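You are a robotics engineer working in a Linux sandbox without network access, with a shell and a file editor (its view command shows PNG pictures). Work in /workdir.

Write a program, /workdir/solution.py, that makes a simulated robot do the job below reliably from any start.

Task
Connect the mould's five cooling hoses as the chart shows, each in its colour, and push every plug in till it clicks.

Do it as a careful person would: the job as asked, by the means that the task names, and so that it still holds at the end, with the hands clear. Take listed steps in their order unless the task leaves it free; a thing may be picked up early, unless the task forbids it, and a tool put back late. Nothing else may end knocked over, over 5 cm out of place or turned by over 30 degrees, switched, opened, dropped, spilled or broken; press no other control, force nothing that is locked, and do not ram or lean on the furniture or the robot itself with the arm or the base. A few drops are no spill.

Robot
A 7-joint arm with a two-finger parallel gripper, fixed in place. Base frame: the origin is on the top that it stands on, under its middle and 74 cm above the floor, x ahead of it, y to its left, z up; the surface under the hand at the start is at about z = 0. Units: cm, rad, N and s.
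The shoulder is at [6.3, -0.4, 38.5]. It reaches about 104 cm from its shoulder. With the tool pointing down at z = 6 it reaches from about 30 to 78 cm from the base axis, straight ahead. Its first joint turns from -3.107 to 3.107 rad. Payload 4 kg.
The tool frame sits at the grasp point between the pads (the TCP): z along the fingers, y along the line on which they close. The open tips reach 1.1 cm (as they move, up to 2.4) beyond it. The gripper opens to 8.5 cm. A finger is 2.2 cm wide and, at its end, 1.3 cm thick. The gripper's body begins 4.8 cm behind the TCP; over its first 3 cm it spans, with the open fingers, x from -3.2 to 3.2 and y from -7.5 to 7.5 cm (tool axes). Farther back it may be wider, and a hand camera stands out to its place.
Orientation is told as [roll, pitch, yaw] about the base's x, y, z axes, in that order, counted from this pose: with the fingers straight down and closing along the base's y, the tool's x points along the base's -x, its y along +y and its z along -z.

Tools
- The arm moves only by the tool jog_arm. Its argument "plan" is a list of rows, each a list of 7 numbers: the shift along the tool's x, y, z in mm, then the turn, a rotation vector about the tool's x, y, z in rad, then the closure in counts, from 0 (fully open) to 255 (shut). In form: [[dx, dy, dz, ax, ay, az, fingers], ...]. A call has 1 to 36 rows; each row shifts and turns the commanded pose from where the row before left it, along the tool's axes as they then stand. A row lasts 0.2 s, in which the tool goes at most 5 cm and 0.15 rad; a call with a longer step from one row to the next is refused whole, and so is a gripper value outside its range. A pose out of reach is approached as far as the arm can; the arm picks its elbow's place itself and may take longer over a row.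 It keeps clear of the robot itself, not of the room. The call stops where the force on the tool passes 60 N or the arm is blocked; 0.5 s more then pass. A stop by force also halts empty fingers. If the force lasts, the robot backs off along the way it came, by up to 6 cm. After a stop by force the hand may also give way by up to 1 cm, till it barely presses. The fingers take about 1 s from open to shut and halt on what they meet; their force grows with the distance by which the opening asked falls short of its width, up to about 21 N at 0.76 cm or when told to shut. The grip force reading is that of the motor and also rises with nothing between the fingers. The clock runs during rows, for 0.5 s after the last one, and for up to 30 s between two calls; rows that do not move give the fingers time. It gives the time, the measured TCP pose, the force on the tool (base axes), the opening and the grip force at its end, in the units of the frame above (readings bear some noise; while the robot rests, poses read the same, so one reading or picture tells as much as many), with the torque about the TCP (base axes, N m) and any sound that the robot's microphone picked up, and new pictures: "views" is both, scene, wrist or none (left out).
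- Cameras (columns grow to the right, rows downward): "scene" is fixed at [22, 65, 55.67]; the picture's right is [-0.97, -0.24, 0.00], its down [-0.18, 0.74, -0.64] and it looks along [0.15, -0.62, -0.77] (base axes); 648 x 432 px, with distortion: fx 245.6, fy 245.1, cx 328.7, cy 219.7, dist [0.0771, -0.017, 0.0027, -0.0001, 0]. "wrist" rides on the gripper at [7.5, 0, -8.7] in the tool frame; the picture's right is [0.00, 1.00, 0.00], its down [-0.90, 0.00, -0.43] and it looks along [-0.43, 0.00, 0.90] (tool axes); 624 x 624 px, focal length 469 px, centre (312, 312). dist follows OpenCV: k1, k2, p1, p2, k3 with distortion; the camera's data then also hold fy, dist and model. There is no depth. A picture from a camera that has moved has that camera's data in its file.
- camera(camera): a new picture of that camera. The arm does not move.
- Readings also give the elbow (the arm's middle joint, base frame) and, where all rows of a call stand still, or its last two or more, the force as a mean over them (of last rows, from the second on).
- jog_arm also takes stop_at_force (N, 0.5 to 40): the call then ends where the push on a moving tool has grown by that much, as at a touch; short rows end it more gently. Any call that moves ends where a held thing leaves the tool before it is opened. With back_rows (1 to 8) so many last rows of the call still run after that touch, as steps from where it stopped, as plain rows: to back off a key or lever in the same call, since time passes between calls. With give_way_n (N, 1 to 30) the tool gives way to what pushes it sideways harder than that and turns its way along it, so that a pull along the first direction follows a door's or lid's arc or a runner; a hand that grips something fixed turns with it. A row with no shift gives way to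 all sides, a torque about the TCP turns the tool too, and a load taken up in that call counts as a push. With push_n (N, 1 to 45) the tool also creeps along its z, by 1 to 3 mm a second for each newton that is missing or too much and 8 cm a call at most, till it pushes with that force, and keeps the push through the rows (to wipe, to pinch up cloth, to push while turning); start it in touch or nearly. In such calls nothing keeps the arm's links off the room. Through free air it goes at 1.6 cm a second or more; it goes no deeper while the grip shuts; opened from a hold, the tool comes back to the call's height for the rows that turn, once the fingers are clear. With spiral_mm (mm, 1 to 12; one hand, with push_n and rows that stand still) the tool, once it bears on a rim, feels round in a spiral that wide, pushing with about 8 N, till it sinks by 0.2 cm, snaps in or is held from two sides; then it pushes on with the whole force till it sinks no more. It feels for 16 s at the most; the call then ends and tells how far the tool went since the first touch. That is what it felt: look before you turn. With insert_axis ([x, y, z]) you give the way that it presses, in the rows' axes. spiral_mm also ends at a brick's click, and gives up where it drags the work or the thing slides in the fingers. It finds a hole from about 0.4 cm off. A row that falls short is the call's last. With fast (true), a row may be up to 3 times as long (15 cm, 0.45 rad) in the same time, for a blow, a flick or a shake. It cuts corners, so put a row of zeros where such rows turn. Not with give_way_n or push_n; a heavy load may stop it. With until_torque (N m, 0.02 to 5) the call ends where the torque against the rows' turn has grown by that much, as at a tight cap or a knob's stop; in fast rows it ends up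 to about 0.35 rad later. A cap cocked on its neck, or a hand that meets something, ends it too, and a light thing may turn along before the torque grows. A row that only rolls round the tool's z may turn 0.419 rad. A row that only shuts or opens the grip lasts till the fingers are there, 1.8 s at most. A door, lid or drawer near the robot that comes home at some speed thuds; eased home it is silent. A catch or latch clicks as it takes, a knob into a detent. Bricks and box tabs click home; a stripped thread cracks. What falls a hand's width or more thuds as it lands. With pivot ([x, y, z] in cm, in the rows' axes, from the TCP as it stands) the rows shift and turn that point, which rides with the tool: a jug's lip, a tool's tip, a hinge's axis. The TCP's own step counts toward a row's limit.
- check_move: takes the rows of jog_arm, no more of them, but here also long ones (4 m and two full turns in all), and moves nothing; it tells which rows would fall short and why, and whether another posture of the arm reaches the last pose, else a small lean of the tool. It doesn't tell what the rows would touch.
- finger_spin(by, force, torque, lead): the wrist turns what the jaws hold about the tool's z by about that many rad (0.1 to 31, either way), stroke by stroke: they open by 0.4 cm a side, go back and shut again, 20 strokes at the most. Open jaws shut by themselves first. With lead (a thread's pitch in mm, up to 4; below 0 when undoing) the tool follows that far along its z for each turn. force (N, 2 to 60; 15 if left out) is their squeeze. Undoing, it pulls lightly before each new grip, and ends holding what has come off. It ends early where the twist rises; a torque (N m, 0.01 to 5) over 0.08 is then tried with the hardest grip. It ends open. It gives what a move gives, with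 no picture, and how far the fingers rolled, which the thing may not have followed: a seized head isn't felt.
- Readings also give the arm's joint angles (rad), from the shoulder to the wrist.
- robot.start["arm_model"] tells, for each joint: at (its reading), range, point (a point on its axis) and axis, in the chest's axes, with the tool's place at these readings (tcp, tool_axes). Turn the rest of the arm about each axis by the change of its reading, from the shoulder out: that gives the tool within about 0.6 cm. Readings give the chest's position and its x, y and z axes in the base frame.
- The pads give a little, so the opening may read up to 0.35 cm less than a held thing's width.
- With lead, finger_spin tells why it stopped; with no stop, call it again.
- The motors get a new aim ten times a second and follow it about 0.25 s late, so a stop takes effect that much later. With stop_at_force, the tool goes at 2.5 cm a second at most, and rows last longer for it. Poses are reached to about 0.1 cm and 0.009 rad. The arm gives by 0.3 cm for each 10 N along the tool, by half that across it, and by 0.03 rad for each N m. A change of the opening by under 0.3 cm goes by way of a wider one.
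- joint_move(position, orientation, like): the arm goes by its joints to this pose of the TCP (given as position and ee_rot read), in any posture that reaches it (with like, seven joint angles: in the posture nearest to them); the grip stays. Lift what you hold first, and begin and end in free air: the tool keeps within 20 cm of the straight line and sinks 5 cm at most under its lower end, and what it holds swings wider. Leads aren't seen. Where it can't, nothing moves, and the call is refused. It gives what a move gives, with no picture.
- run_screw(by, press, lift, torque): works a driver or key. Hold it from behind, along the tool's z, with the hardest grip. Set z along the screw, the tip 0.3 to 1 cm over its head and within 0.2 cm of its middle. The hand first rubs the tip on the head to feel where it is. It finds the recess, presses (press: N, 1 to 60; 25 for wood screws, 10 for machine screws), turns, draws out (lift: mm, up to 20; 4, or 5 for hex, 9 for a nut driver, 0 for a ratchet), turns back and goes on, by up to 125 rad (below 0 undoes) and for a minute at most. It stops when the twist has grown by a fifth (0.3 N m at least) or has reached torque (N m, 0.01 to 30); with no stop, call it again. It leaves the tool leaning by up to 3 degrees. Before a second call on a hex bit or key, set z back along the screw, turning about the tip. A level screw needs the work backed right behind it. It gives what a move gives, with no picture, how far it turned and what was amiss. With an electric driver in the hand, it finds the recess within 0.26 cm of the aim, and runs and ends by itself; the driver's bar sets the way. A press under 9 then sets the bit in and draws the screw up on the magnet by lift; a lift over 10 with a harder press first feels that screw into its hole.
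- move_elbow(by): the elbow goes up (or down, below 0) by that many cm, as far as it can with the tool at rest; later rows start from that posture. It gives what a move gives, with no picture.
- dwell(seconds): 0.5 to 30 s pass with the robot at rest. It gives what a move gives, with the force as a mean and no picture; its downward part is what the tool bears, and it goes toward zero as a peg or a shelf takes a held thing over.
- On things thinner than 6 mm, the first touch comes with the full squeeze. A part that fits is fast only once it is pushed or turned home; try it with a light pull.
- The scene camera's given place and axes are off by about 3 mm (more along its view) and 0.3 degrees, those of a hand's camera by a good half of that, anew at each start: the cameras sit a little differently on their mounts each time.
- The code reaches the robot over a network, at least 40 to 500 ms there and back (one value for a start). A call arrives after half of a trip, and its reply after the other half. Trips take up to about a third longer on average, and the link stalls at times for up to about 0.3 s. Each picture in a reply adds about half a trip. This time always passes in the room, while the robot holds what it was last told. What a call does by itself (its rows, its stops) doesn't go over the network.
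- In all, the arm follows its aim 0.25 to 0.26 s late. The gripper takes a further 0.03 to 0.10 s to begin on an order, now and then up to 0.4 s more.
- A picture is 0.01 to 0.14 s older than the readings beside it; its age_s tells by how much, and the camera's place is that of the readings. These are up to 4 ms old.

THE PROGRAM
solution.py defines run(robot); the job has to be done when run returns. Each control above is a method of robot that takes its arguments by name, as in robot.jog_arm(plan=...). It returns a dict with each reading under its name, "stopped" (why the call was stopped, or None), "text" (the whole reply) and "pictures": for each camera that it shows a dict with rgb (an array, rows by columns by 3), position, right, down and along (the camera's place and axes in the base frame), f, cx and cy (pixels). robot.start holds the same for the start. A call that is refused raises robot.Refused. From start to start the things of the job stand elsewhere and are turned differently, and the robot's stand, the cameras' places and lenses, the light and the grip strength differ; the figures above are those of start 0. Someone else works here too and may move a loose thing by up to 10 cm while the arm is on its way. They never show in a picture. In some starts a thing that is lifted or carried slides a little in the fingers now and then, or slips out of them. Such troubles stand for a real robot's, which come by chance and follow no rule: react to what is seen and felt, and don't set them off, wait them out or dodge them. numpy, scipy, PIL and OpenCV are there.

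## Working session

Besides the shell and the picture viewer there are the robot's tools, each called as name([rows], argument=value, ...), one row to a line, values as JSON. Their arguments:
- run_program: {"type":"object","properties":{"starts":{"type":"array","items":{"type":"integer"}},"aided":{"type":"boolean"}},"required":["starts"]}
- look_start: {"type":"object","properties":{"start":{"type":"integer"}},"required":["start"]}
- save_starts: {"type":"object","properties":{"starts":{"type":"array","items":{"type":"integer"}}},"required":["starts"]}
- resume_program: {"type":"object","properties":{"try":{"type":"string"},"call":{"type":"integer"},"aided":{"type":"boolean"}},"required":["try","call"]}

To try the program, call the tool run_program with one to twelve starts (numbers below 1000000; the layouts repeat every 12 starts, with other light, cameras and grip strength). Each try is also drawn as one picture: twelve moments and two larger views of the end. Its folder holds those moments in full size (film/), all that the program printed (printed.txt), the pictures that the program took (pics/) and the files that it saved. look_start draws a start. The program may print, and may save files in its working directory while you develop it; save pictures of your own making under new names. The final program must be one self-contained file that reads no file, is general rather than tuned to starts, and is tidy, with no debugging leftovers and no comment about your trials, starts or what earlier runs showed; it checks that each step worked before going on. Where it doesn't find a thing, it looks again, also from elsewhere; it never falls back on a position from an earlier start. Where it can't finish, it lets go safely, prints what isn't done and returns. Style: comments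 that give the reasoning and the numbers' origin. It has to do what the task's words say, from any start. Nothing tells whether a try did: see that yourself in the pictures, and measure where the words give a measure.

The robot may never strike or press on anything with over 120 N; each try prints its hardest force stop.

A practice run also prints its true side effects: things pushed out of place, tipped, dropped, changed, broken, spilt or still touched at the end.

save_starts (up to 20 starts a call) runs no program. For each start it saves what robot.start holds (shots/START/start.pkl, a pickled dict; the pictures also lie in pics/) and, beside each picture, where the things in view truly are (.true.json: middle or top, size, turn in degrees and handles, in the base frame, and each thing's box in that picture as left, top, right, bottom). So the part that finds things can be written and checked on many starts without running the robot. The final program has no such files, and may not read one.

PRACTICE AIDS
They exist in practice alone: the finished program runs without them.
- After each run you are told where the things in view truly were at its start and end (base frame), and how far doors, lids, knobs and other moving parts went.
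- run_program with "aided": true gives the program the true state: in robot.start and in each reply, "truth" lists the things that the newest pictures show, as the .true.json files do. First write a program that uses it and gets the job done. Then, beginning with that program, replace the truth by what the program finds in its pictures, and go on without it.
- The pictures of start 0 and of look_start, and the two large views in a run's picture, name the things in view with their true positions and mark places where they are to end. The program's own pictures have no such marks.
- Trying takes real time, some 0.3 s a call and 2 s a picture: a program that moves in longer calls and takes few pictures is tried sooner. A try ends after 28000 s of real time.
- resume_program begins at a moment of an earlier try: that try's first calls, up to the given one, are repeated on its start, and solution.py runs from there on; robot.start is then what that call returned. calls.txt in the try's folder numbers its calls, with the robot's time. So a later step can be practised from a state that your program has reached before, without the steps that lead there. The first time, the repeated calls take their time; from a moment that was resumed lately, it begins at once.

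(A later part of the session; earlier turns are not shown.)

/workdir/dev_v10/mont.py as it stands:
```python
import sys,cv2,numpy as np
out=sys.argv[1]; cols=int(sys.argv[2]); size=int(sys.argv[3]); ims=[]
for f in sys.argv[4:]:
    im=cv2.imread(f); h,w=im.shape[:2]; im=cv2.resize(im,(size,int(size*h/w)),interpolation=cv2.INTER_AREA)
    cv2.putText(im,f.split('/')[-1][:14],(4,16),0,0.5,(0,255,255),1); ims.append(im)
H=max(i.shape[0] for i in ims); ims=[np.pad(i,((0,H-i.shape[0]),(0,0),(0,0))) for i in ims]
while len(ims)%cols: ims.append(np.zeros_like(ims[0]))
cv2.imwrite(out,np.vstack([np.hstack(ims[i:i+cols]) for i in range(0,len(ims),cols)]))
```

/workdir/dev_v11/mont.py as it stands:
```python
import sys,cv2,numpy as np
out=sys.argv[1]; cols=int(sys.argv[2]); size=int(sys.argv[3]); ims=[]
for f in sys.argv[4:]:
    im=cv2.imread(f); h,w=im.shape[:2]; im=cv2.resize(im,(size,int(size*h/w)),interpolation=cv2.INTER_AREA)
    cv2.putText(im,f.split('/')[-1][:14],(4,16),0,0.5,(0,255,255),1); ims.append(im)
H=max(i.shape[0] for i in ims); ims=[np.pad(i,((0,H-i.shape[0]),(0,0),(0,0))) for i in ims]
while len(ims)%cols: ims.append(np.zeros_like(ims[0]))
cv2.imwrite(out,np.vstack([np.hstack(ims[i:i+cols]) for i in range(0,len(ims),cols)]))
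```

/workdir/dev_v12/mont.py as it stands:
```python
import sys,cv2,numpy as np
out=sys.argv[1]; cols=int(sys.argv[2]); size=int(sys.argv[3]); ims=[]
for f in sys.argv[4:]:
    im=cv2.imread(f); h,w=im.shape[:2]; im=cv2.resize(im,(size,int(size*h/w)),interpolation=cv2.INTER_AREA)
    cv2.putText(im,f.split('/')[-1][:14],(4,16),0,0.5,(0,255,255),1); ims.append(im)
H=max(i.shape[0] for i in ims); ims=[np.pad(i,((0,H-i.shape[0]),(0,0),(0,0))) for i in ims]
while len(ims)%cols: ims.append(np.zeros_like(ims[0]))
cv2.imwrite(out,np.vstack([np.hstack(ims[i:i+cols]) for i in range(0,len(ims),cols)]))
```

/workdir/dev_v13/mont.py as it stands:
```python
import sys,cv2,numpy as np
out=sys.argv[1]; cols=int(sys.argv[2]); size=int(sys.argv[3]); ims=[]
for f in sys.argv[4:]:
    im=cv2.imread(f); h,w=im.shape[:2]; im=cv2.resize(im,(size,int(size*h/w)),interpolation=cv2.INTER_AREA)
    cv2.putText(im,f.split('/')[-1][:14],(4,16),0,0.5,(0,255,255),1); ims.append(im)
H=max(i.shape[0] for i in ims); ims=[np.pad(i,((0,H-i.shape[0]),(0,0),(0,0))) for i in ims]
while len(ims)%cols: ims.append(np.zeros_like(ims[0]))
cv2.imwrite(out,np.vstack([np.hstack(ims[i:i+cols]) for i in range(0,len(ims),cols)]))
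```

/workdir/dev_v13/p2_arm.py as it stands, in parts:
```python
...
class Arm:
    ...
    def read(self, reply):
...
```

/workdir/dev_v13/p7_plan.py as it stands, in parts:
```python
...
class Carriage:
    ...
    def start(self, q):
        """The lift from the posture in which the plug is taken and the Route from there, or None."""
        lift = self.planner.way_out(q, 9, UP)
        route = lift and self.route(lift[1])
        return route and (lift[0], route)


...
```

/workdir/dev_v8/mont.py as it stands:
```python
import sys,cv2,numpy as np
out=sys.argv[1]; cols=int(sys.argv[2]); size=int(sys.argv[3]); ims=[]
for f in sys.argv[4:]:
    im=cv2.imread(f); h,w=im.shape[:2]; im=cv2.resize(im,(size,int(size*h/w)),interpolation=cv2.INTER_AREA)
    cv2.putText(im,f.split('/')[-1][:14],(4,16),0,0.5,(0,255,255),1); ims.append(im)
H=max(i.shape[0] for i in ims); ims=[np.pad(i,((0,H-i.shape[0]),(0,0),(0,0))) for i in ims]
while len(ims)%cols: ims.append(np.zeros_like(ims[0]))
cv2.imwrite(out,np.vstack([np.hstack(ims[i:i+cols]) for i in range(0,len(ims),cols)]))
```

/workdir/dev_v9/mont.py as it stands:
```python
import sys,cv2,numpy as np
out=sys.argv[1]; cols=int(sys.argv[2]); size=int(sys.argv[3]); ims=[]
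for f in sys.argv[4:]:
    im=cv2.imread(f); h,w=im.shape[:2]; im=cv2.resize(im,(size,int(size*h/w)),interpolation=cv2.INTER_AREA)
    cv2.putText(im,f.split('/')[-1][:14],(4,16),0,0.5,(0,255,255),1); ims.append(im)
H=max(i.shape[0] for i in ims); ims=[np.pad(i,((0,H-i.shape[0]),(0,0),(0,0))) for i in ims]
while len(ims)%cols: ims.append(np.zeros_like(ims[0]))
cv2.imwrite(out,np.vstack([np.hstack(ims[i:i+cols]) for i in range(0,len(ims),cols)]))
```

```bash
cd /workdir; ls runs/058_start205/pics/*.png; python3 dev/mont.py v/a.png 4 420 $(ls runs/058_start205/pics/*.png | head -10); python3 dev/mont.py v/b.png 4 420 $(ls runs/059_start206/pics/*.png | head -8)
```

```text
runs/058_start205/pics/178_scene.png
runs/058_start205/pics/179_wrist.png
runs/058_start205/pics/181_scene.png
runs/058_start205/pics/182_wrist.png
runs/058_start205/pics/184_scene.png
runs/058_start205/pics/185_wrist.png
runs/058_start205/pics/187_scene.png
runs/058_start205/pics/188_wrist.png
runs/058_start205/pics/190_scene.png
runs/058_start205/pics/191_wrist.png
```

View /workdir/v/a.png

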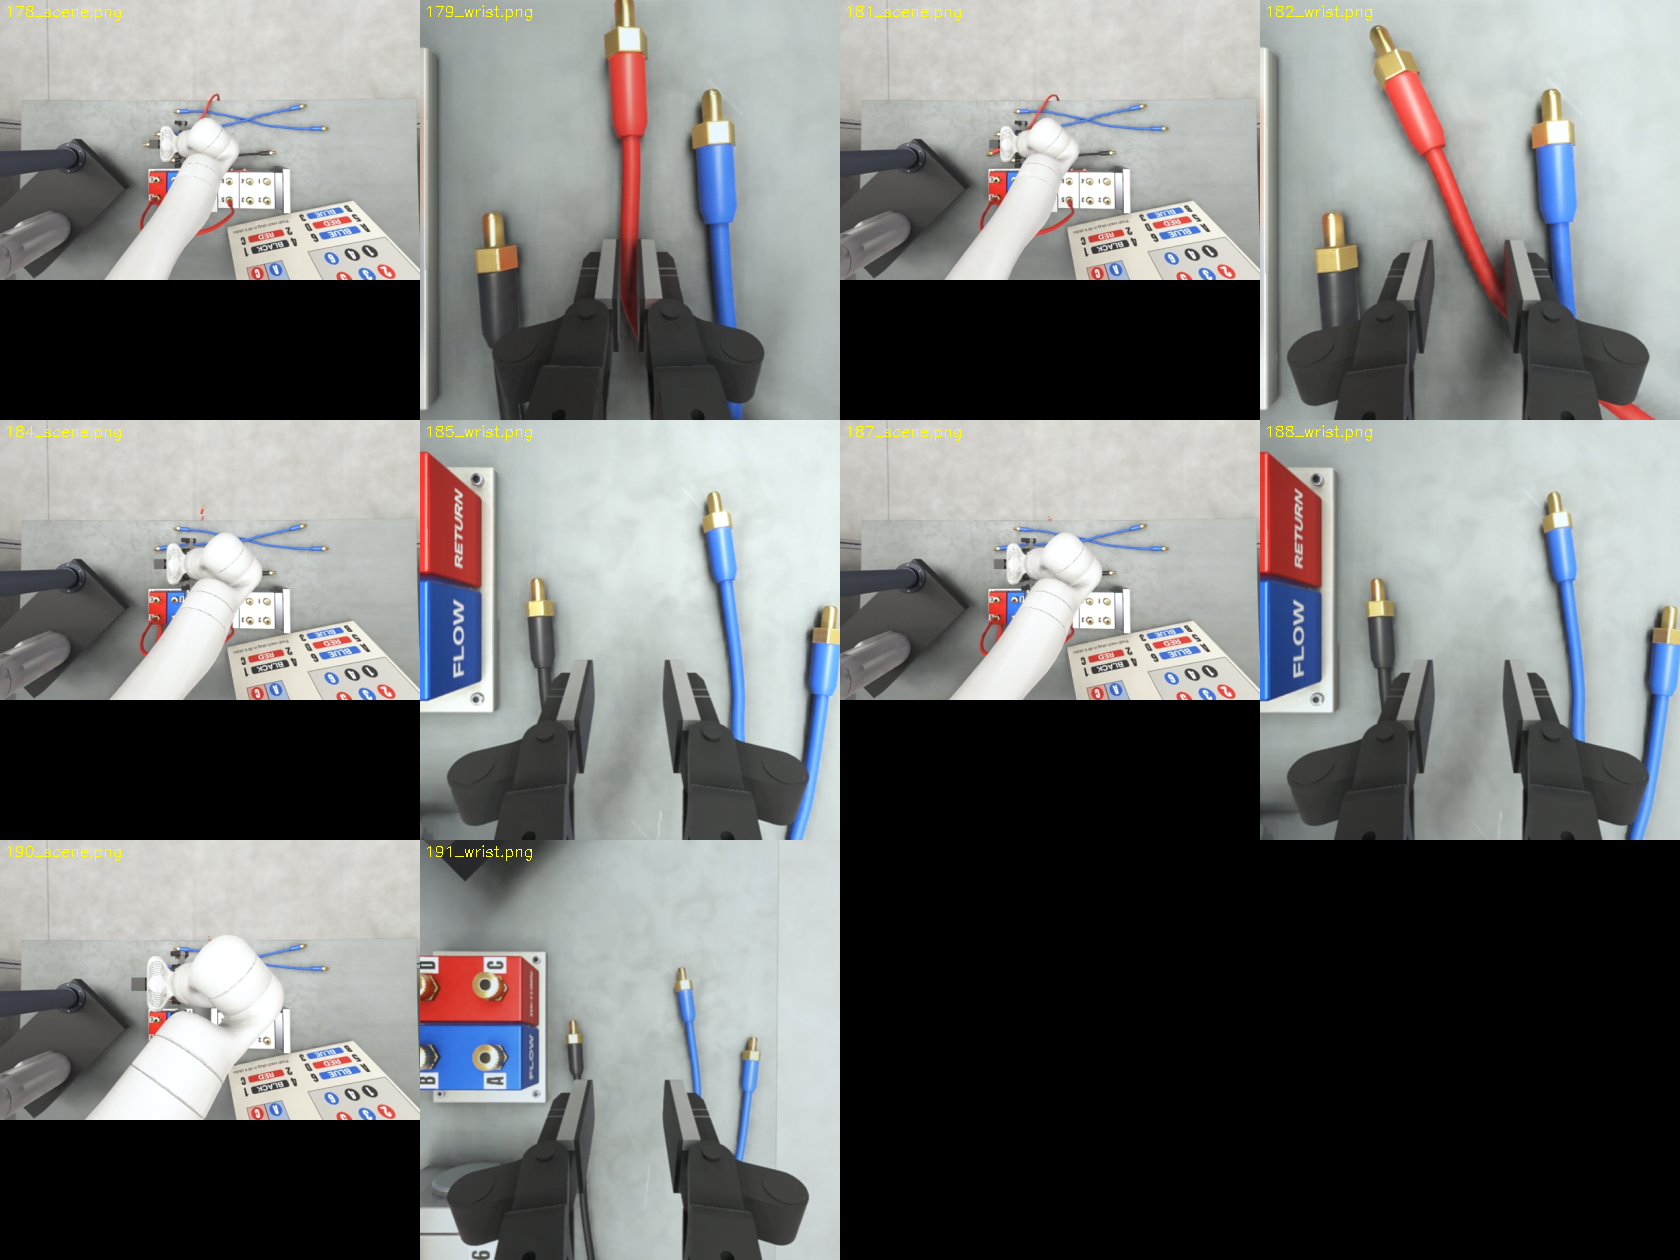

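```bash
cd /workdir; ls -d runs/*/ | sed 's/_start.*//' | sort | uniq -c | tr '\n' ' '; echo; ls runs/*/log.txt | sed 's/_start.*//' | sort | uniq -c | tr '\n' ' '; echo; grep -n -B12 -A14 "^SHIFT" runs/051_start168/log.txt runs/051_start169/log.txt | cut -c1-220 | grep -v "^--" | head -70; cat dev/fake.py; sed -n 70,125p dev/p1_geom.py
```

```text
      1 runs/003       1 runs/004       1 runs/005       1 runs/006       1 runs/007       2 runs/008      10 runs/009       2 runs/010       2 runs/011       2 runs/012      10 runs/013       1 runs/014      12 runs/015       1 runs/016       1 runs/017       1 runs/018       1 runs/019       1 runs/020       1 runs/021       1 runs/022       1 runs/023       1 runs/024       1 runs/025       1 runs/026       1 runs/027       1 runs/028      12 runs/029       1 runs/030      12 runs/031       1 runs/032       6 runs/033      12 runs/034      12 runs/035      12 runs/036       1 runs/037      12 runs/038      12 runs/039      12 runs/041      12 runs/042       1 runs/043       1 runs/044      12 runs/045      12 runs/047      12 runs/049      12 runs/050      12 runs/051      12 runs/052       1 runs/054      12 runs/055      12 runs/057       1 runs/058       1 runs/059 
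      2 runs/010       2 runs/011       2 runs/012      10 runs/013       1 runs/014      12 runs/015       1 runs/017       1 runs/018       1 runs/019       1 runs/020       1 runs/021       1 runs/022       1 runs/023       1 runs/024       1 runs/025       1 runs/026       1 runs/027       1 runs/028      12 runs/029      12 runs/031       1 runs/032       6 runs/033      12 runs/034      12 runs/035      12 runs/036      12 runs/041      12 runs/047      12 runs/049      12 runs/051 
runs/051_start168/log.txt-170-  pull [-0.08 -0.04 -1.44]  stopped in row 4: the force on the tool changed by as much as was asked; the commanded pose now lies on the row's line, as far along as the tool got
runs/051_start168/log.txt-171-  push 25 [-27.9    4.94  10.27]  True
runs/051_start168/log.txt-172-  scene 14 t 986
runs/051_start168/log.txt-173-  leave [-33.06  20.08  14.28] [-18.46  11.58  28.52] False
runs/051_start168/log.txt-174-  scene 15 t 1006
runs/051_start168/log.txt-175-survey 11 4 views t 1036 cpu 63
runs/051_start168/log.txt-176-    red 0.47 D 5 top 32
runs/051_start168/log.txt-177-    red 0.18 C [15  8  1] 0.90 top 18
runs/051_start168/log.txt-178-    blue 0.32 3 B top 26
runs/051_start168/log.txt-179-    blue 0.15 [-42  18   1] 0.88 [ 5 18  1] 0.91 top 1
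runs/051_start168/log.txt-180-    black 0.29 [2 8 1] 0.52 [-29   9   1] 0.72 top 1
runs/051_start168/log.txt-181-  shift red price 0.5 1.1 up 0.0 = 0.8 turn 17 rise 5 [15.14  8.17  2.49] -> [11.74 20.4   2.96]
runs/051_start168/log.txt:182:SHIFT red
runs/051_start168/log.txt-183-  at grip [-0.07  0.05 -0.08] None
runs/051_start168/log.txt-184-  opening 1.76
runs/051_start168/log.txt-185-  leave [11.8  20.47  9.93] [11.77 29.23 29.98] False
runs/051_start168/log.txt-186-survey 12 4 views t 1148 cpu 69
runs/051_start168/log.txt-187-    red 0.30 D 5 top 32
runs/051_start168/log.txt-188-    red 0.17 C [12 20  1] 0.87 top 19
runs/051_start168/log.txt-189-    blue 0.31 B 3 top 27
runs/051_start168/log.txt-190-    blue 0.34 shown 0.96 [ 5 18  1] 0.58 [-42  18   2] 0.53 top 2
runs/051_start168/log.txt-191-    black 0.28 [-29   9   1] 0.64 [2 8 1] 0.70 top 1
runs/051_start168/log.txt-192-  prove red 1 2 least 1.5 risk 0.0 total 1.5
runs/051_start168/log.txt-193-CONNECT red 1 2 price 1.5 risk 0.0 lean 45
runs/051_start168/log.txt-194-  close score 0.94 moved [-0.04 -0.02 -0.04] [-0.02 -0.    0.02] 
runs/051_start168/log.txt-195-  at grip [-0.1  -0.04 -0.05] None
runs/051_start168/log.txt-196-  opening 1.46
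runs/051_start168/log.txt-296-  at grip [ 0.02 -0.08 -0.09] None
runs/051_start168/log.txt-297-  opening 1.47
runs/051_start168/log.txt-298-  scene 25 t 1740
runs/051_start168/log.txt-299-  push 25 [-22.32   4.62  10.57]  True
runs/051_start168/log.txt-300-  leave [-22.38  19.44  17.03] [-31.44  19.38  37.09] False
runs/051_start168/log.txt-301-survey 19 4 views t 1791 cpu 98
runs/051_start168/log.txt-302-    red 0.47 5 D top 31
runs/051_start168/log.txt-303-    red 0.27 2 C top 27
runs/051_start168/log.txt-304-    blue 0.34 3 B top 27
runs/051_start168/log.txt-305-    blue 0.32 A 6 top 29
runs/051_start168/log.txt-306-    black 0.24 [-29   9   1] 0.71 [2 8 1] 0.70 top 1
runs/051_start168/log.txt-307-  shift black price 0.4 1.5 up 0.0 = 0.9 turn 3 rise 5 [-12.89   7.96   2.72] -> [-10.23  17.4    3.  ]
runs/051_start168/log.txt:308:SHIFT black
runs/051_start168/log.txt-309-  at grip [ 0.02  0.03 -0.06] None
runs/051_start168/log.txt-310-  opening 0.62
runs/051_start168/log.txt-311-  leave [-12.99  18.93   9.45] [-12.72  27.74  29.3 ] False
runs/051_start168/log.txt-312-survey 20 4 views t 1887 cpu 103
runs/051_start168/log.txt-313-    red 0.30 5 D top 32
runs/051_start168/log.txt-314-    red 0.22 2 C top 27
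runs/051_start168/log.txt-315-    blue 0.30 B 3 top 28
runs/051_start168/log.txt-316-    blue 0.32 A 6 top 29
runs/051_start168/log.txt-317-    black 0.17 [2 9 1] 0.82 [-26  21   1] 0.78 top 1
runs/051_start168/log.txt-318-  prove black 1 1 least 2.4 risk 0.4 total 2.4
runs/051_start168/log.txt-319-CONNECT black 1 1 price 2.4 risk 0.4 lean 45
runs/051_start168/log.txt-320-  close score 0.79 moved [0.08 0.05 0.08] [-0.02 -0.    0.02] 
runs/051_start168/log.txt-321-  at grip [-0.12  0.12  0.02] None
runs/051_start168/log.txt-322-  opening 1.43
runs/051_start169/log.txt-70-  push 25 [-5.52 -1.11 13.1 ]  True
runs/051_start169/log.txt-71-  leave [-8.09 13.34 19.34] [-5.77  4.81 39.53] False
runs/051_start169/log.txt-72-survey 5 4 views t 357 cpu 33
runs/051_start169/log.txt-73-    red 0.36 D 5 top 32
runs/051_start169/log.txt-74-    red 0.14 [-42  11   1] 0.90 [ 9 27  1] 0.89 top 2
runs/051_start169/log.txt-75-    blue 0.16 [-21  25   1] 0.85 [25 19  1] 0.87 top 1 under red@1 under blue@1
runs/051_start169/log.txt-76-    blue 0.20 [-28  17   1] 0.84 [18 26  1] 0.87 top 1 under red@2
runs/051_start169/log.txt-77-    black 0.21 [ 8 11  1] 0.84 [-23   8   1] 0.69 top 1
runs/051_start169/log.txt-78-  prove blue 0 B least 3.3 risk 0.4 total 3.3
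runs/051_start169/log.txt-79-  shift blue price 1.8 5.2 up 3.8 = 6.2 turn 6 rise 34 [-22.31  17.84   2.73] -> [-36.05  17.     3.01] haul 3 [32.2 -0.  40.2] tilt 0.35
runs/051_start169/log.txt-80-  shift red price 1.9 1.6 up 0.0 = 2.8 turn 6 rise 5 [-30.68  12.33   2.72] -> [-19.95  11.     3.03] haul 7 [30.9 -0.  38.9] tilt 0.70
runs/051_start169/log.txt-81-  shift red price 2.0 1.3 up 0.0 = 2.7 turn 8 rise 5 [-32.09  12.22   2.73] -> [-21.45  14.     3.13] haul 6 [32.4 -0.  40.4] tilt 0.70
runs/051_start169/log.txt:82:SHIFT red
runs/051_start169/log.txt-83-  at grip [0.03 0.05 0.  ] None
runs/051_start169/log.txt-84-  opening 0.63
runs/051_start169/log.txt-85-  scene 7 t 425
exec(open('/workdir/dev/off.py').read())
import traceback
class Fake:
    class Refused(Exception): pass
    def __init__(s, start, q):
        s.start = start; s.kin = Kinematics(start); s.q = np.array(q); s.op = 8.5; s.trail = []; s.n = 0
    def reply(s, **k):
        p, R = s.kin.forward(s.q)[:2]; s.n += 1
        return {'position': p, 'ee_rot': Rotation.from_matrix(R @ FINGERS_DOWN).as_euler('xyz'), 'joint angles': s.q, 'opening': s.op, 'wrist_force': [0, 0, 0], 'stopped': None, 'time': 0, **k}
    def joint_move(s, position, orientation, like):
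        R = Rotation.from_euler('xyz', orientation).as_matrix() @ FINGERS_DOWN
        q = s.kin.solve(np.array([position]), R[None], np.array([like]), 10)[0][0]
        s.trail += list(np.linspace(s.q, q, 8)); s.q = q; return s.reply()
    def dwell(s, seconds): return s.reply()
    def jog_arm(s, plan, **o):
        p, R = s.kin.forward(s.q)[:2]
        for r in plan:
            p = p + R @ np.array(r[:3]) / 10; R = R @ spin(r[3:6]); s.q = s.kin.solve(p[None], R[None], s.q[None], 6)[0][0]; s.trail.append(s.q)
        s.op = max(1.47, 8.55 * (1 - plan[-1][6] / 255)); return s.reply()
def run_dir(run, n): return '/workdir/runs/%03d_start%d' % (run, n)
def start_dict(n):
    return pickle.load(open(f'/workdir/shots/{n if os.path.exists(f"/workdir/shots/{n}") else n % 12}/start.pkl', 'rb'))
def job_at(run, n, k):
    d = pickle.load(open(run_dir(run, n) + '/survey%02d.pkl' % k, 'rb'))
    rb = Fake(start_dict(n), d['q']); job = Job(rb); st = job.station; job.arm.read(rb.reply())
    S = d['sockets']; o, ax, yaw = d['frame']; m = np.mean([S[x] for x in 'ABCD'], 0); e = S['A'] - S['C'] + S['B'] - S['D']
    st.furnish(np.r_[o[:2], yaw], np.r_[m[:2], math.atan2(e[1], e[0])]); st.sockets = S; st.mount.error = d['error']
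    st.hoses = [Hose(h[0], [Plug(**p) for p in h[1]], *h[2:]) for h in d['hoses']]
    name = None
    for l in open(run_dir(run, n) + '/log.txt'):
        if l.startswith('CONNECT'): name = l.split()[3]
        if l.startswith(('  push', '  poke')) and 'snap' in l: st.home.add(name)
        if l.startswith('survey %d ' % k): break
    st.home = d.get('home', st.home); st.edge = d.get('edge', 26.5); job.d = d
    st.pile(views_at(run, n, d, st.mount, st.blocks.boxes))
    return job
_pics = {}
def views_at(run, n, d, mount, blocks, opening=8.5, after=0):
    if (run, n) not in _pics:
        fs = sorted(glob.glob(run_dir(run, n) + '/pics/*wrist.json'), key=lambda f: int(os.path.basename(f).split('_')[0]))
        _pics[run, n] = fs, np.array([json.load(open(f))['position'] for f in fs]), np.array([json.load(open(f)).get('age_s', 0) for f in fs])
    fs, P, A = _pics[run, n]; out = []
    for k, e in enumerate(d['eyes']):
        far = norm(P - e[:3]) + (np.abs(A - d['ages'][k]) if d.get('ages') and d['ages'][k] is not None else 0)
        i = far.argmin(); v = View(loadpic(fs[i]), mount, opening); v.hide_behind(blocks); v.file = fs[i]; out.append(v)
    return out
    v = np.asarray(v, float)
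    return v / (np.linalg.norm(v, axis=-1, keepdims=True) + 1e-12)


def norm(v):
    return np.linalg.norm(v, axis=-1)


def dot(a, b):
    return np.sum(np.multiply(a, b), axis=-1)


def across(v, axis):
    """The unit vector along the part of v that is square to the axis."""
    return unit(v - axis * dot(v, axis)[..., None])


def square_to(axis):
    """Two unit vectors square to the axis and to each other."""
    helper = np.where(np.abs(axis[..., 2:]) < 0.9, UP, [1.0, 0.0, 0.0])
    first = unit(np.cross(helper, axis))
    return first, np.cross(axis, first)


def carrying(a, b):
    """The rotations that take the directions a to b, and what is level beside them to level."""
    return np.stack([b, *square_to(b)], -1) @ np.stack([a, *square_to(a)], -2)


def spin(vector):
    return Rotation.from_rotvec(vector).as_matrix()


def turn_between(R0, R1):
    """The rotation vector, in base axes, that takes R0 to R1."""
    return Rotation.from_matrix(R1 @ np.swapaxes(R0, -1, -2)).as_rotvec()


def heading(angle):
    return np.stack([np.cos(angle), np.sin(angle), np.zeros_like(angle)], -1)


def bearing(v):
    return np.arctan2(v[..., 1], v[..., 0])


def wrap(angle):
    return (angle + math.pi) % (2 * math.pi) - math.pi


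def resample(line, step):
    """Points along a polyline, at most step apart."""
    s = np.r_[0, np.cumsum(norm(np.diff(line, axis=0)))]
    t = np.linspace(0, s[-1], max(2, int(math.ceil(s[-1] / step)) + 1))
    return np.stack([np.interp(t, s, c) for c in np.transpose(line)], -1)
```

```bash
cd /workdir; cat > /tmp/sh.py <<'E'
import glob,re,sys
for f in sorted(sum([glob.glob('runs/%s_*/log.txt'%r) for r in sys.argv[1:]],[])):
    L=open(f).read().split('\n'); n=int(re.search(r'start(\d+)',f).group(1))
    if n%12==9: continue
    def hoses(i,col):
        out=[];i+=1
        while L[i].startswith('    '):
            w=L[i].split()
            if w[0]==col and L[i].count('[')==2: out.append(' '.join(re.sub(r'\s+',' ',x) for x in re.findall(r'\[[^\]]*\]',L[i])))
            i+=1
        return out
    for i,l in enumerate(L):
        if l.startswith('SHIFT'):
            col=l.split()[1]
            s=max(j for j in range(i) if L[j].startswith('survey'))
            c=[x for x in L[s:i] if x.startswith('  shift '+col)]
            if not c: continue
            c=min(c,key=lambda x: float(re.search(r'= ?(-?[\d.]+)',x).group(1)) if '=' in x else 0)
            nx=[j for j in range(i,len(L)) if L[j].startswith('survey')]
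            if not nx: continue
            b,a=hoses(s,col),hoses(nx[0],col)
            bb=[x for x in b if x not in a]; aa=[x for x in a if x not in b]
            seated=any(x.split()[0]==col and x.count('[')==1 for x in L[s+1:i] if x.startswith('    '))
            if seated: continue
            c=re.sub(r'\s+',' ',re.sub(r'(\d)\.\d+(?=[\s\]])',r'\1',c[c.index('turn'):]))
            print(f[5:8],'L%d'%(n%12),col,bb,'|',c,'|',aa)
E
python3 /tmp/sh.py 047 049 051 | sort -k2,3 | sed "s/'//g; s/\[ /[/g" | cut -c1-230
```

```text
047 L0 black [[-29 9 1] [2 8 1]] | turn 3 rise 5 [-12 7 2] -> [-10 17 3. ] | [[4 13 1] [-24 27 1]]
049 L0 black [[-29 9 1] [2 8 1]] | turn 6 rise 5 [-15 8 2] -> [-12 17 2] | [[-26 19 1] [3 11 1]]
051 L0 black [[-29 9 1] [2 8 1]] | turn 3 rise 5 [-12 7 2] -> [-10 17 3. ] | [[2 9 1] [-26 21 1]]
047 L1 black [[-23 8 1] [8 11 1]] | turn 7 rise 5 [-15 8 2 ] -> [-18 17. 2] haul 5 [15 0. 23] extra 0 tilt 0.00 | []
049 L1 black [[8 11 1] [-23 8 1]] | turn 6 rise 5 [-15 8 2] -> [-18 17 2] | [[-26 18 1] [4 13 1]]
049 L1 black [[-23 8 1] [8 11 1]] | turn 6 rise 5 [-15 9 2] -> [-18 17 2] | [[4 14 1] [-26 17 1]]
051 L1 black [[-23 8 1] [8 11 1]] | turn 4 rise 5 [-15 9 2 ] -> [-18 17 2] | [[-26 17 1] [4 13 1]]
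047 L1 red [[-42 11 1] [9 27 1]] | turn 10 rise 5 [-33 11 2] -> [-22 14. 3] haul 5 [33 -0. 37] extra 0 tilt 0.70 | [[-32 11 1] [22 21 1]]
049 L1 red [[9 27 1] [-42 11 1]] | turn 10 rise 5 [-34 11 2] -> [-24 11. 3] haul 32 [35 -0. 43] extra 0 tilt 0.70 | [[-32 11 1] [22 21 1]]
049 L1 red [[-42 11 1] [9 27 1]] | turn 10 rise 5 [-34 11 2] -> [-24 11. 3] haul 4 [35 0. 43] extra 0 tilt 0.70 | [[-32 11 1] [20 16 1]]
051 L1 red [[-42 11 1] [9 27 1]] | turn 8 rise 5 [-32 12 2] -> [-21 14. 3] haul 6 [32 -0. 40] tilt 0.70 | [[-32 14 1] [23 20 1]]
047 L11 black [[-24 8 1] [7 7 1]] | turn 6 rise 5 [-13 8 2] -> [-16 18 2] | [[-24 25 1] [1 7 1]]
049 L11 black [[-24 8 1] [7 7 1]] | turn 6 rise 5 [-13 8 2] -> [-16 18 3. ] | [[-24 24 1] [1 7 1]]
051 L11 black [[-24 8 1] [7 7 1]] | turn 6 rise 5 [-13 8 2] -> [-16 18 3] | [[-24 24 1] [2 7 1]]
047 L11 blue [[12 24 1] [-35 24 1], [3 -12 3] [-15 22 1]] | turn 28 rise 5 [-9 18 2] -> [-34 20. 3] haul 27 [30 -0. 48] extra 0 tilt 0.35 | [[5 21 1] [-41 20 1], [-35 24 1] [11 24 1]]
049 L11 blue [[12 24 1] [-35 24 1], [3 -12 3] [-15 22 1]] | turn 27 rise 5 [-9 18 2] -> [-34 20. 3] haul 27 [30 -0. 48] extra 0 tilt 0.35 | [[11 24 1] [-35 24 1], [-41 20 1] [5 21 1]]
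051 L11 blue [[-15 22 1] [3 -11 3], [-35 24 1] [12 24 1]] | turn 30 rise 5 [-7 17 2] -> [-33 20. 3] haul 5 [29 -0. 47] tilt 0.35 | [[5 21 1] [-42 20 1], [11 24 1] [-35 24 1]]
047 L2 black [[-28 8 1] [3 8 1]] | turn 0 rise 5 [-13 8 2] -> [-11 17 3. ] | [[-26 21 1] [2 9 1]]
049 L2 black [[3 8 1] [-28 8 1]] | turn 0 rise 5 [-13 8 2] -> [-11 17 3] | [[4 13 1] [-26 16 1]]
051 L2 black [[-28 8 1] [3 8 1]] | turn 0 rise 5 [-13 8 2] -> [-11 17 3] | [[4 14 1] [-26 16 1]]
047 L3 black [[10 11 1] [-21 7 1]] | turn 14 rise 5 [8 11 2] -> [10 17 2] haul 0 [-23. -0. 31.] extra 0 tilt 0.00 | [[12 17 1] [-18 23 1]]
049 L3 black [[10 11 1] [-21 7 1]] | turn 14 rise 5 [8 11 2] -> [10 17 2] haul 0 [-23. 0. 31.] extra 0 tilt 0.00 | [[12 17 1] [-18 23 1]]
051 L3 black [[8 11 1] [-23 7 1]] | turn 1 rise 5 [-12 7 2] -> [-16 14 2] | [[-25 19 1] [5 11 1]]
051 L3 blue [[6 7 1] [-41 9 1]] | turn 1 rise 31 [-36 9 2] -> [-30 17. 3] haul 29 [30 0. 38] tilt 0.70 | [[-35 17 1] [12 14 1]]
047 L5 black [[-19 7 1] [12 9 1]] | turn 5 rise 5 [-15 6 2] -> [-16 20. 2] haul 2 [20. -0. 28.] extra 0 tilt 0.00 | [[11 20 1] [-20 20 1]]
049 L5 black [[12 9 1] [-19 7 1]] | turn 7 rise 5 [-15 6 2] -> [-16 20. 2] haul 18 [20. 0. 28.] extra 0 tilt 0.00 | [[-20 20 1] [11 20 1]]
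051 L5 black [[12 9 1] [-19 7 1]] | turn 6 rise 5 [-15 6 2] -> [-16 20. 2] haul 18 [20. -0. 28.] tilt 0.00 | [[11 19 1] [-20 20 1]]
047 L5 red [[23 12 1] [-32 15 1]] | turn 5 rise 36 [18 12 2] -> [19 14. 3] haul 2 [-44. -0. 52.] extra 0 tilt 0.00 | [[24 14 1] [-31 12 1]]
049 L5 red [[23 12 1] [-32 14 1]] | turn 3 rise 36 [17 11 2] -> [17 14. 3] haul 3 [-42 -0. 50] extra 0 tilt 0.00 | [[24 14 1] [-31 13 1]]
051 L5 red [[23 12 1] [-32 14 1]] | turn 4 rise 36 [20 12 2] -> [20 14. 3] haul 1 [-45 0. 53] tilt 0.00 | [[24 14 1] [-31 14 1]]
051 L6 blue [[11 17 1] [-36 17 1]] | turn 1 rise 31 [1 17 2] -> [4 20. 3] haul 6 [-30 0. 38] tilt 0.00 | [[13 20 1] [-34 15 1]]
047 L6 red [[-33 11 1] [21 15 1]] | turn 8 rise 36 [14 14 2 ] -> [17 14. 2] haul 32 [-41. -0. 49.] extra 0 tilt 0.00 | [[24 14 1] [-30 16 1]]
049 L6 red [[-34 11 1] [21 15 1]] | turn 5 rise 36 [13 14 2] -> [16 14. 3] haul 32 [-35 0. 43] extra 0 tilt 0.70 | [[-18 16 3] [24 14 1]]
051 L6 red [[13 15 1] [-35 -5 2]] | turn 20 rise 5 [5 13 2] -> [15 11. 2] haul 5 [-39 0. 57] tilt 0.00 | [[24 11 1] [-31 12 1]]
051 L6 red [[21 15 1] [-34 11 1]] | turn 2 rise 36 [14 14 2] -> [16 14. 3] haul 4 [-38 -0. 46] tilt 0.35 | [[24 14 1] [-31 16 1]]
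051 L6 red [[21 15 1] [-34 11 1]] | turn 4 rise 36 [18 15. 2] -> [20 14. 3] haul 1 [-42 0. 50] tilt 0.35 | [[24 14 1] [-20 16 2]]
047 L7 black [[3 9 1] [-28 9 1]] | turn 7 rise 5 [-14 8 2] -> [-12 13 2] | [[-26 14 1] [4 19 1]]
049 L7 black [[3 9 1] [-28 9 1]] | turn 7 rise 5 [-14 8 2] -> [-12 13 2] | [[-26 13 1] [4 13 1]]
051 L7 black [[3 9 1] [-28 9 1]] | turn 7 rise 5 [-19 8 2] -> [-17 13 3] | [[3 21 1] [-25 9 1]]
051 L7 black [] | turn 2 rise 5 [-13 9 2] -> [-11 17 3] | []
047 L7 blue [[-37 20 1] [9 15 1]] | turn 11 rise 32 [-31 18 2] -> [-29 20. 3] haul 4 [33 0. 41] extra 0 tilt 0.00 | [[-35 20 1] [12 20 1]]
049 L7 blue [[9 15 1] [-37 20 1]] | turn 11 rise 32 [-30 18 2] -> [-27 20. 3] haul 27 [27 -0. 35] extra 0 tilt 0.70 | [[-35 20 1] [12 24 1]]
051 L7 blue [[-37 20 1] [9 15 1]] | turn 8 rise 32 [-30 18 2] -> [-27 20. 3] haul 4 [27 -0. 35] tilt 0.70 | [[-35 19 1] [12 20 1]]
047 L8 black [[-28 10 1] [2 7 1]] | turn 2 rise 5 [-26 10 2] -> [-18 20 3] haul 0 [20 0. 28] extra 0 tilt 0.35 | [[-20 19 1] [9 27 1]]
049 L8 black [[-28 10 1] [2 7 1]] | turn 2 rise 5 [-27 10 2] -> [-18 20 3] haul 0 [20 -0. 28] extra 0 tilt 0.35 | []
051 L8 black [[5 6 1] [-25 6 1]] | turn 0 rise 5 [-14 7 2] -> [-15 17 2] | [[2 8 1] [-26 21 1]]
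051 L8 red [[-41 6 1] [13 12 1]] | turn 10 rise 36 [6 13 2] -> [2 20. 3] haul 32 [-41. -0. 49.] tilt 0.00 | [[-45 20 1] [9 20 1]]
```

```bash
cd /workdir; sed -n 450,530p runs/055_start195/calls.txt | tr '\n' ';'; echo; cat runs/055_start195/printed.txt; grep -h "^  pull" runs/04[179]*/log.txt runs/051*/log.txt | grep -vc "force on the tool changed"; grep -h "^  pull" runs/04[179]*/log.txt runs/051*/log.txt | wc -l; grep -h -B3 -A3 "^  pull" runs/0[345]*/log.txt | grep -v "^--" | grep -B3 -A3 "^  pull.*None" | cut -c1-150 | head -40; cat /tmp/e.py | head -20; cat dev/ed.py
```

```text
450 1079.9 s jog_arm;451 1084.4 s jog_arm;452 1086.9 s joint_move;453 1089.2 s joint_move;454 1092.5 s joint_move;455 1095.6 s joint_move;456 1095.9 s camera;457 1098.1 s jog_arm;458 1099.5 s jog_arm;459 1100.6 s jog_arm;460 1104.4 s jog_arm;461 1110.1 s jog_arm;462 1116.9 s jog_arm;463 1118.3 s jog_arm;464 1122.3 s jog_arm;465 1132.0 s jog_arm;466 1135.2 s joint_move;467 1137.0 s jog_arm;468 1137.3 s camera;469 1140.3 s joint_move;470 1140.6 s camera;471 1143.5 s joint_move;472 1145.3 s joint_move;473 1145.6 s camera;474 1148.4 s joint_move;475 1150.4 s joint_move;476 1150.6 s camera;477 1165.3 s jog_arm;478 1167.4 s joint_move;479 1169.7 s joint_move;480 1170.9 s joint_move;481 1173.3 s jog_arm;482 1176.0 s jog_arm;483 1177.2 s jog_arm;484 1178.6 s jog_arm;485 1180.2 s jog_arm;486 1181.2 s jog_arm;487 1182.5 s jog_arm;488 1186.6 s jog_arm;489 1196.2 s jog_arm;490 1199.6 s joint_move;491 1201.4 s jog_arm;492 1201.7 s camera;493 1204.7 s joint_move;494 1206.6 s joint_move;495 1206.9 s camera;496 1209.5 s joint_move;497 1211.8 s joint_move;498 1212.1 s camera;499 1215.2 s joint_move;500 1215.4 s camera;501 1218.5 s joint_move;502 1218.7 s camera;503 1221.5 s joint_move;504 1223.2 s joint_move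;505 1223.4 s camera;506 1226.9 s joint_move;507 1229.3 s joint_move;508 1229.7 s camera;509 1237.2 s joint_move;510 1240.6 s joint_move;511 1240.9 s camera;512 1247.0 s joint_move;513 1251.1 s joint_move;514 1251.4 s camera;515 1268.4 s jog_arm;516 1271.7 s joint_move;517 1274.2 s jog_arm;518 1276.9 s jog_arm;519 1278.1 s jog_arm;520 1279.5 s jog_arm;521 1281.1 s jog_arm;522 1282.1 s jog_arm;523 1283.5 s jog_arm;524 1287.5 s jog_arm;525 1289.6 s joint_move;526 1291.4 s jog_arm;527 1291.7 s camera;528 1294.7 s joint_move;529 1295.0 s camera;530 1298.0 s joint_move;
Looking again: something is in the fingers' way.
Looking again: the plug isn't locked in socket 6.
Looking again: the hose is caught.
Looking again: the hose is caught.
1
474
  held score 0.79 moved [ 0.05 -0.12  0.06] [ 0.01  0.01 -0.01] 
  push 9 [ 0.05 -0.03 -0.79]  False
  push 20 [ 0.01  0.18 -2.04] snap False
  pull [-0.03  0.25 -2.05]  None
TROUBLE the plug isn't locked in socket 6
  scene 18 t 913
survey 13 4 views t 935 cpu 86
--
  poke [-0.19  0.1  -0.76]
  push 20 [-22.26   4.92  10.38] snap True
HEARD pop at 1358.0
  pull [-0.08  0.09  2.02] pop None
TROUBLE the plug isn't locked in socket A
  scene 21 t 1358
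  leave [-30.15  15.66  11.35] [-27.8   24.42  31.39] False
from ed import *
sub('p3_view.py', """        self.rgb = np.minimum(rgb / cast, np.maximum(rgb, 1 / cast.max()))  # what is clipped stays white
""", """        # A clipped channel is taken to be as strong as any, so that white stays white.
        self.rgb = rgb / cast
        self.rgb += ramp(rgb, 0.92, 0.98) * (self.rgb.max(2, keepdims=True) - self.rgb)
""")
sub('p3_view.py', """        clipped = (rgb[..., 2] > 0.97) & (rgb[..., 0] < 0.9)
        blue = ramp(np.maximum(b - r, clipped * (g - r) / 0.4) / top, 0.26, 0.52)
""", """        blue = ramp(np.maximum(b - r, (rgb[..., 2] > 0.97) * (g - r) / 0.4) / top, 0.26, 0.52)
""")
def sub(f, a, b):
    s = open(f).read(); assert s.count(a) == 1, (f, a[:60], s.count(a)); open(f, 'w').write(s.replace(a, b))
def cut(f, a, b, new):
    """replace from the start of a up to (not including) b"""
    s = open(f).read(); assert s.count(a) == 1, (f, a[:60], s.count(a)); i = s.index(a); j = s.index(b, i + 1) if b else len(s); open(f, 'w').write(s[:i] + new + s[j:])
```

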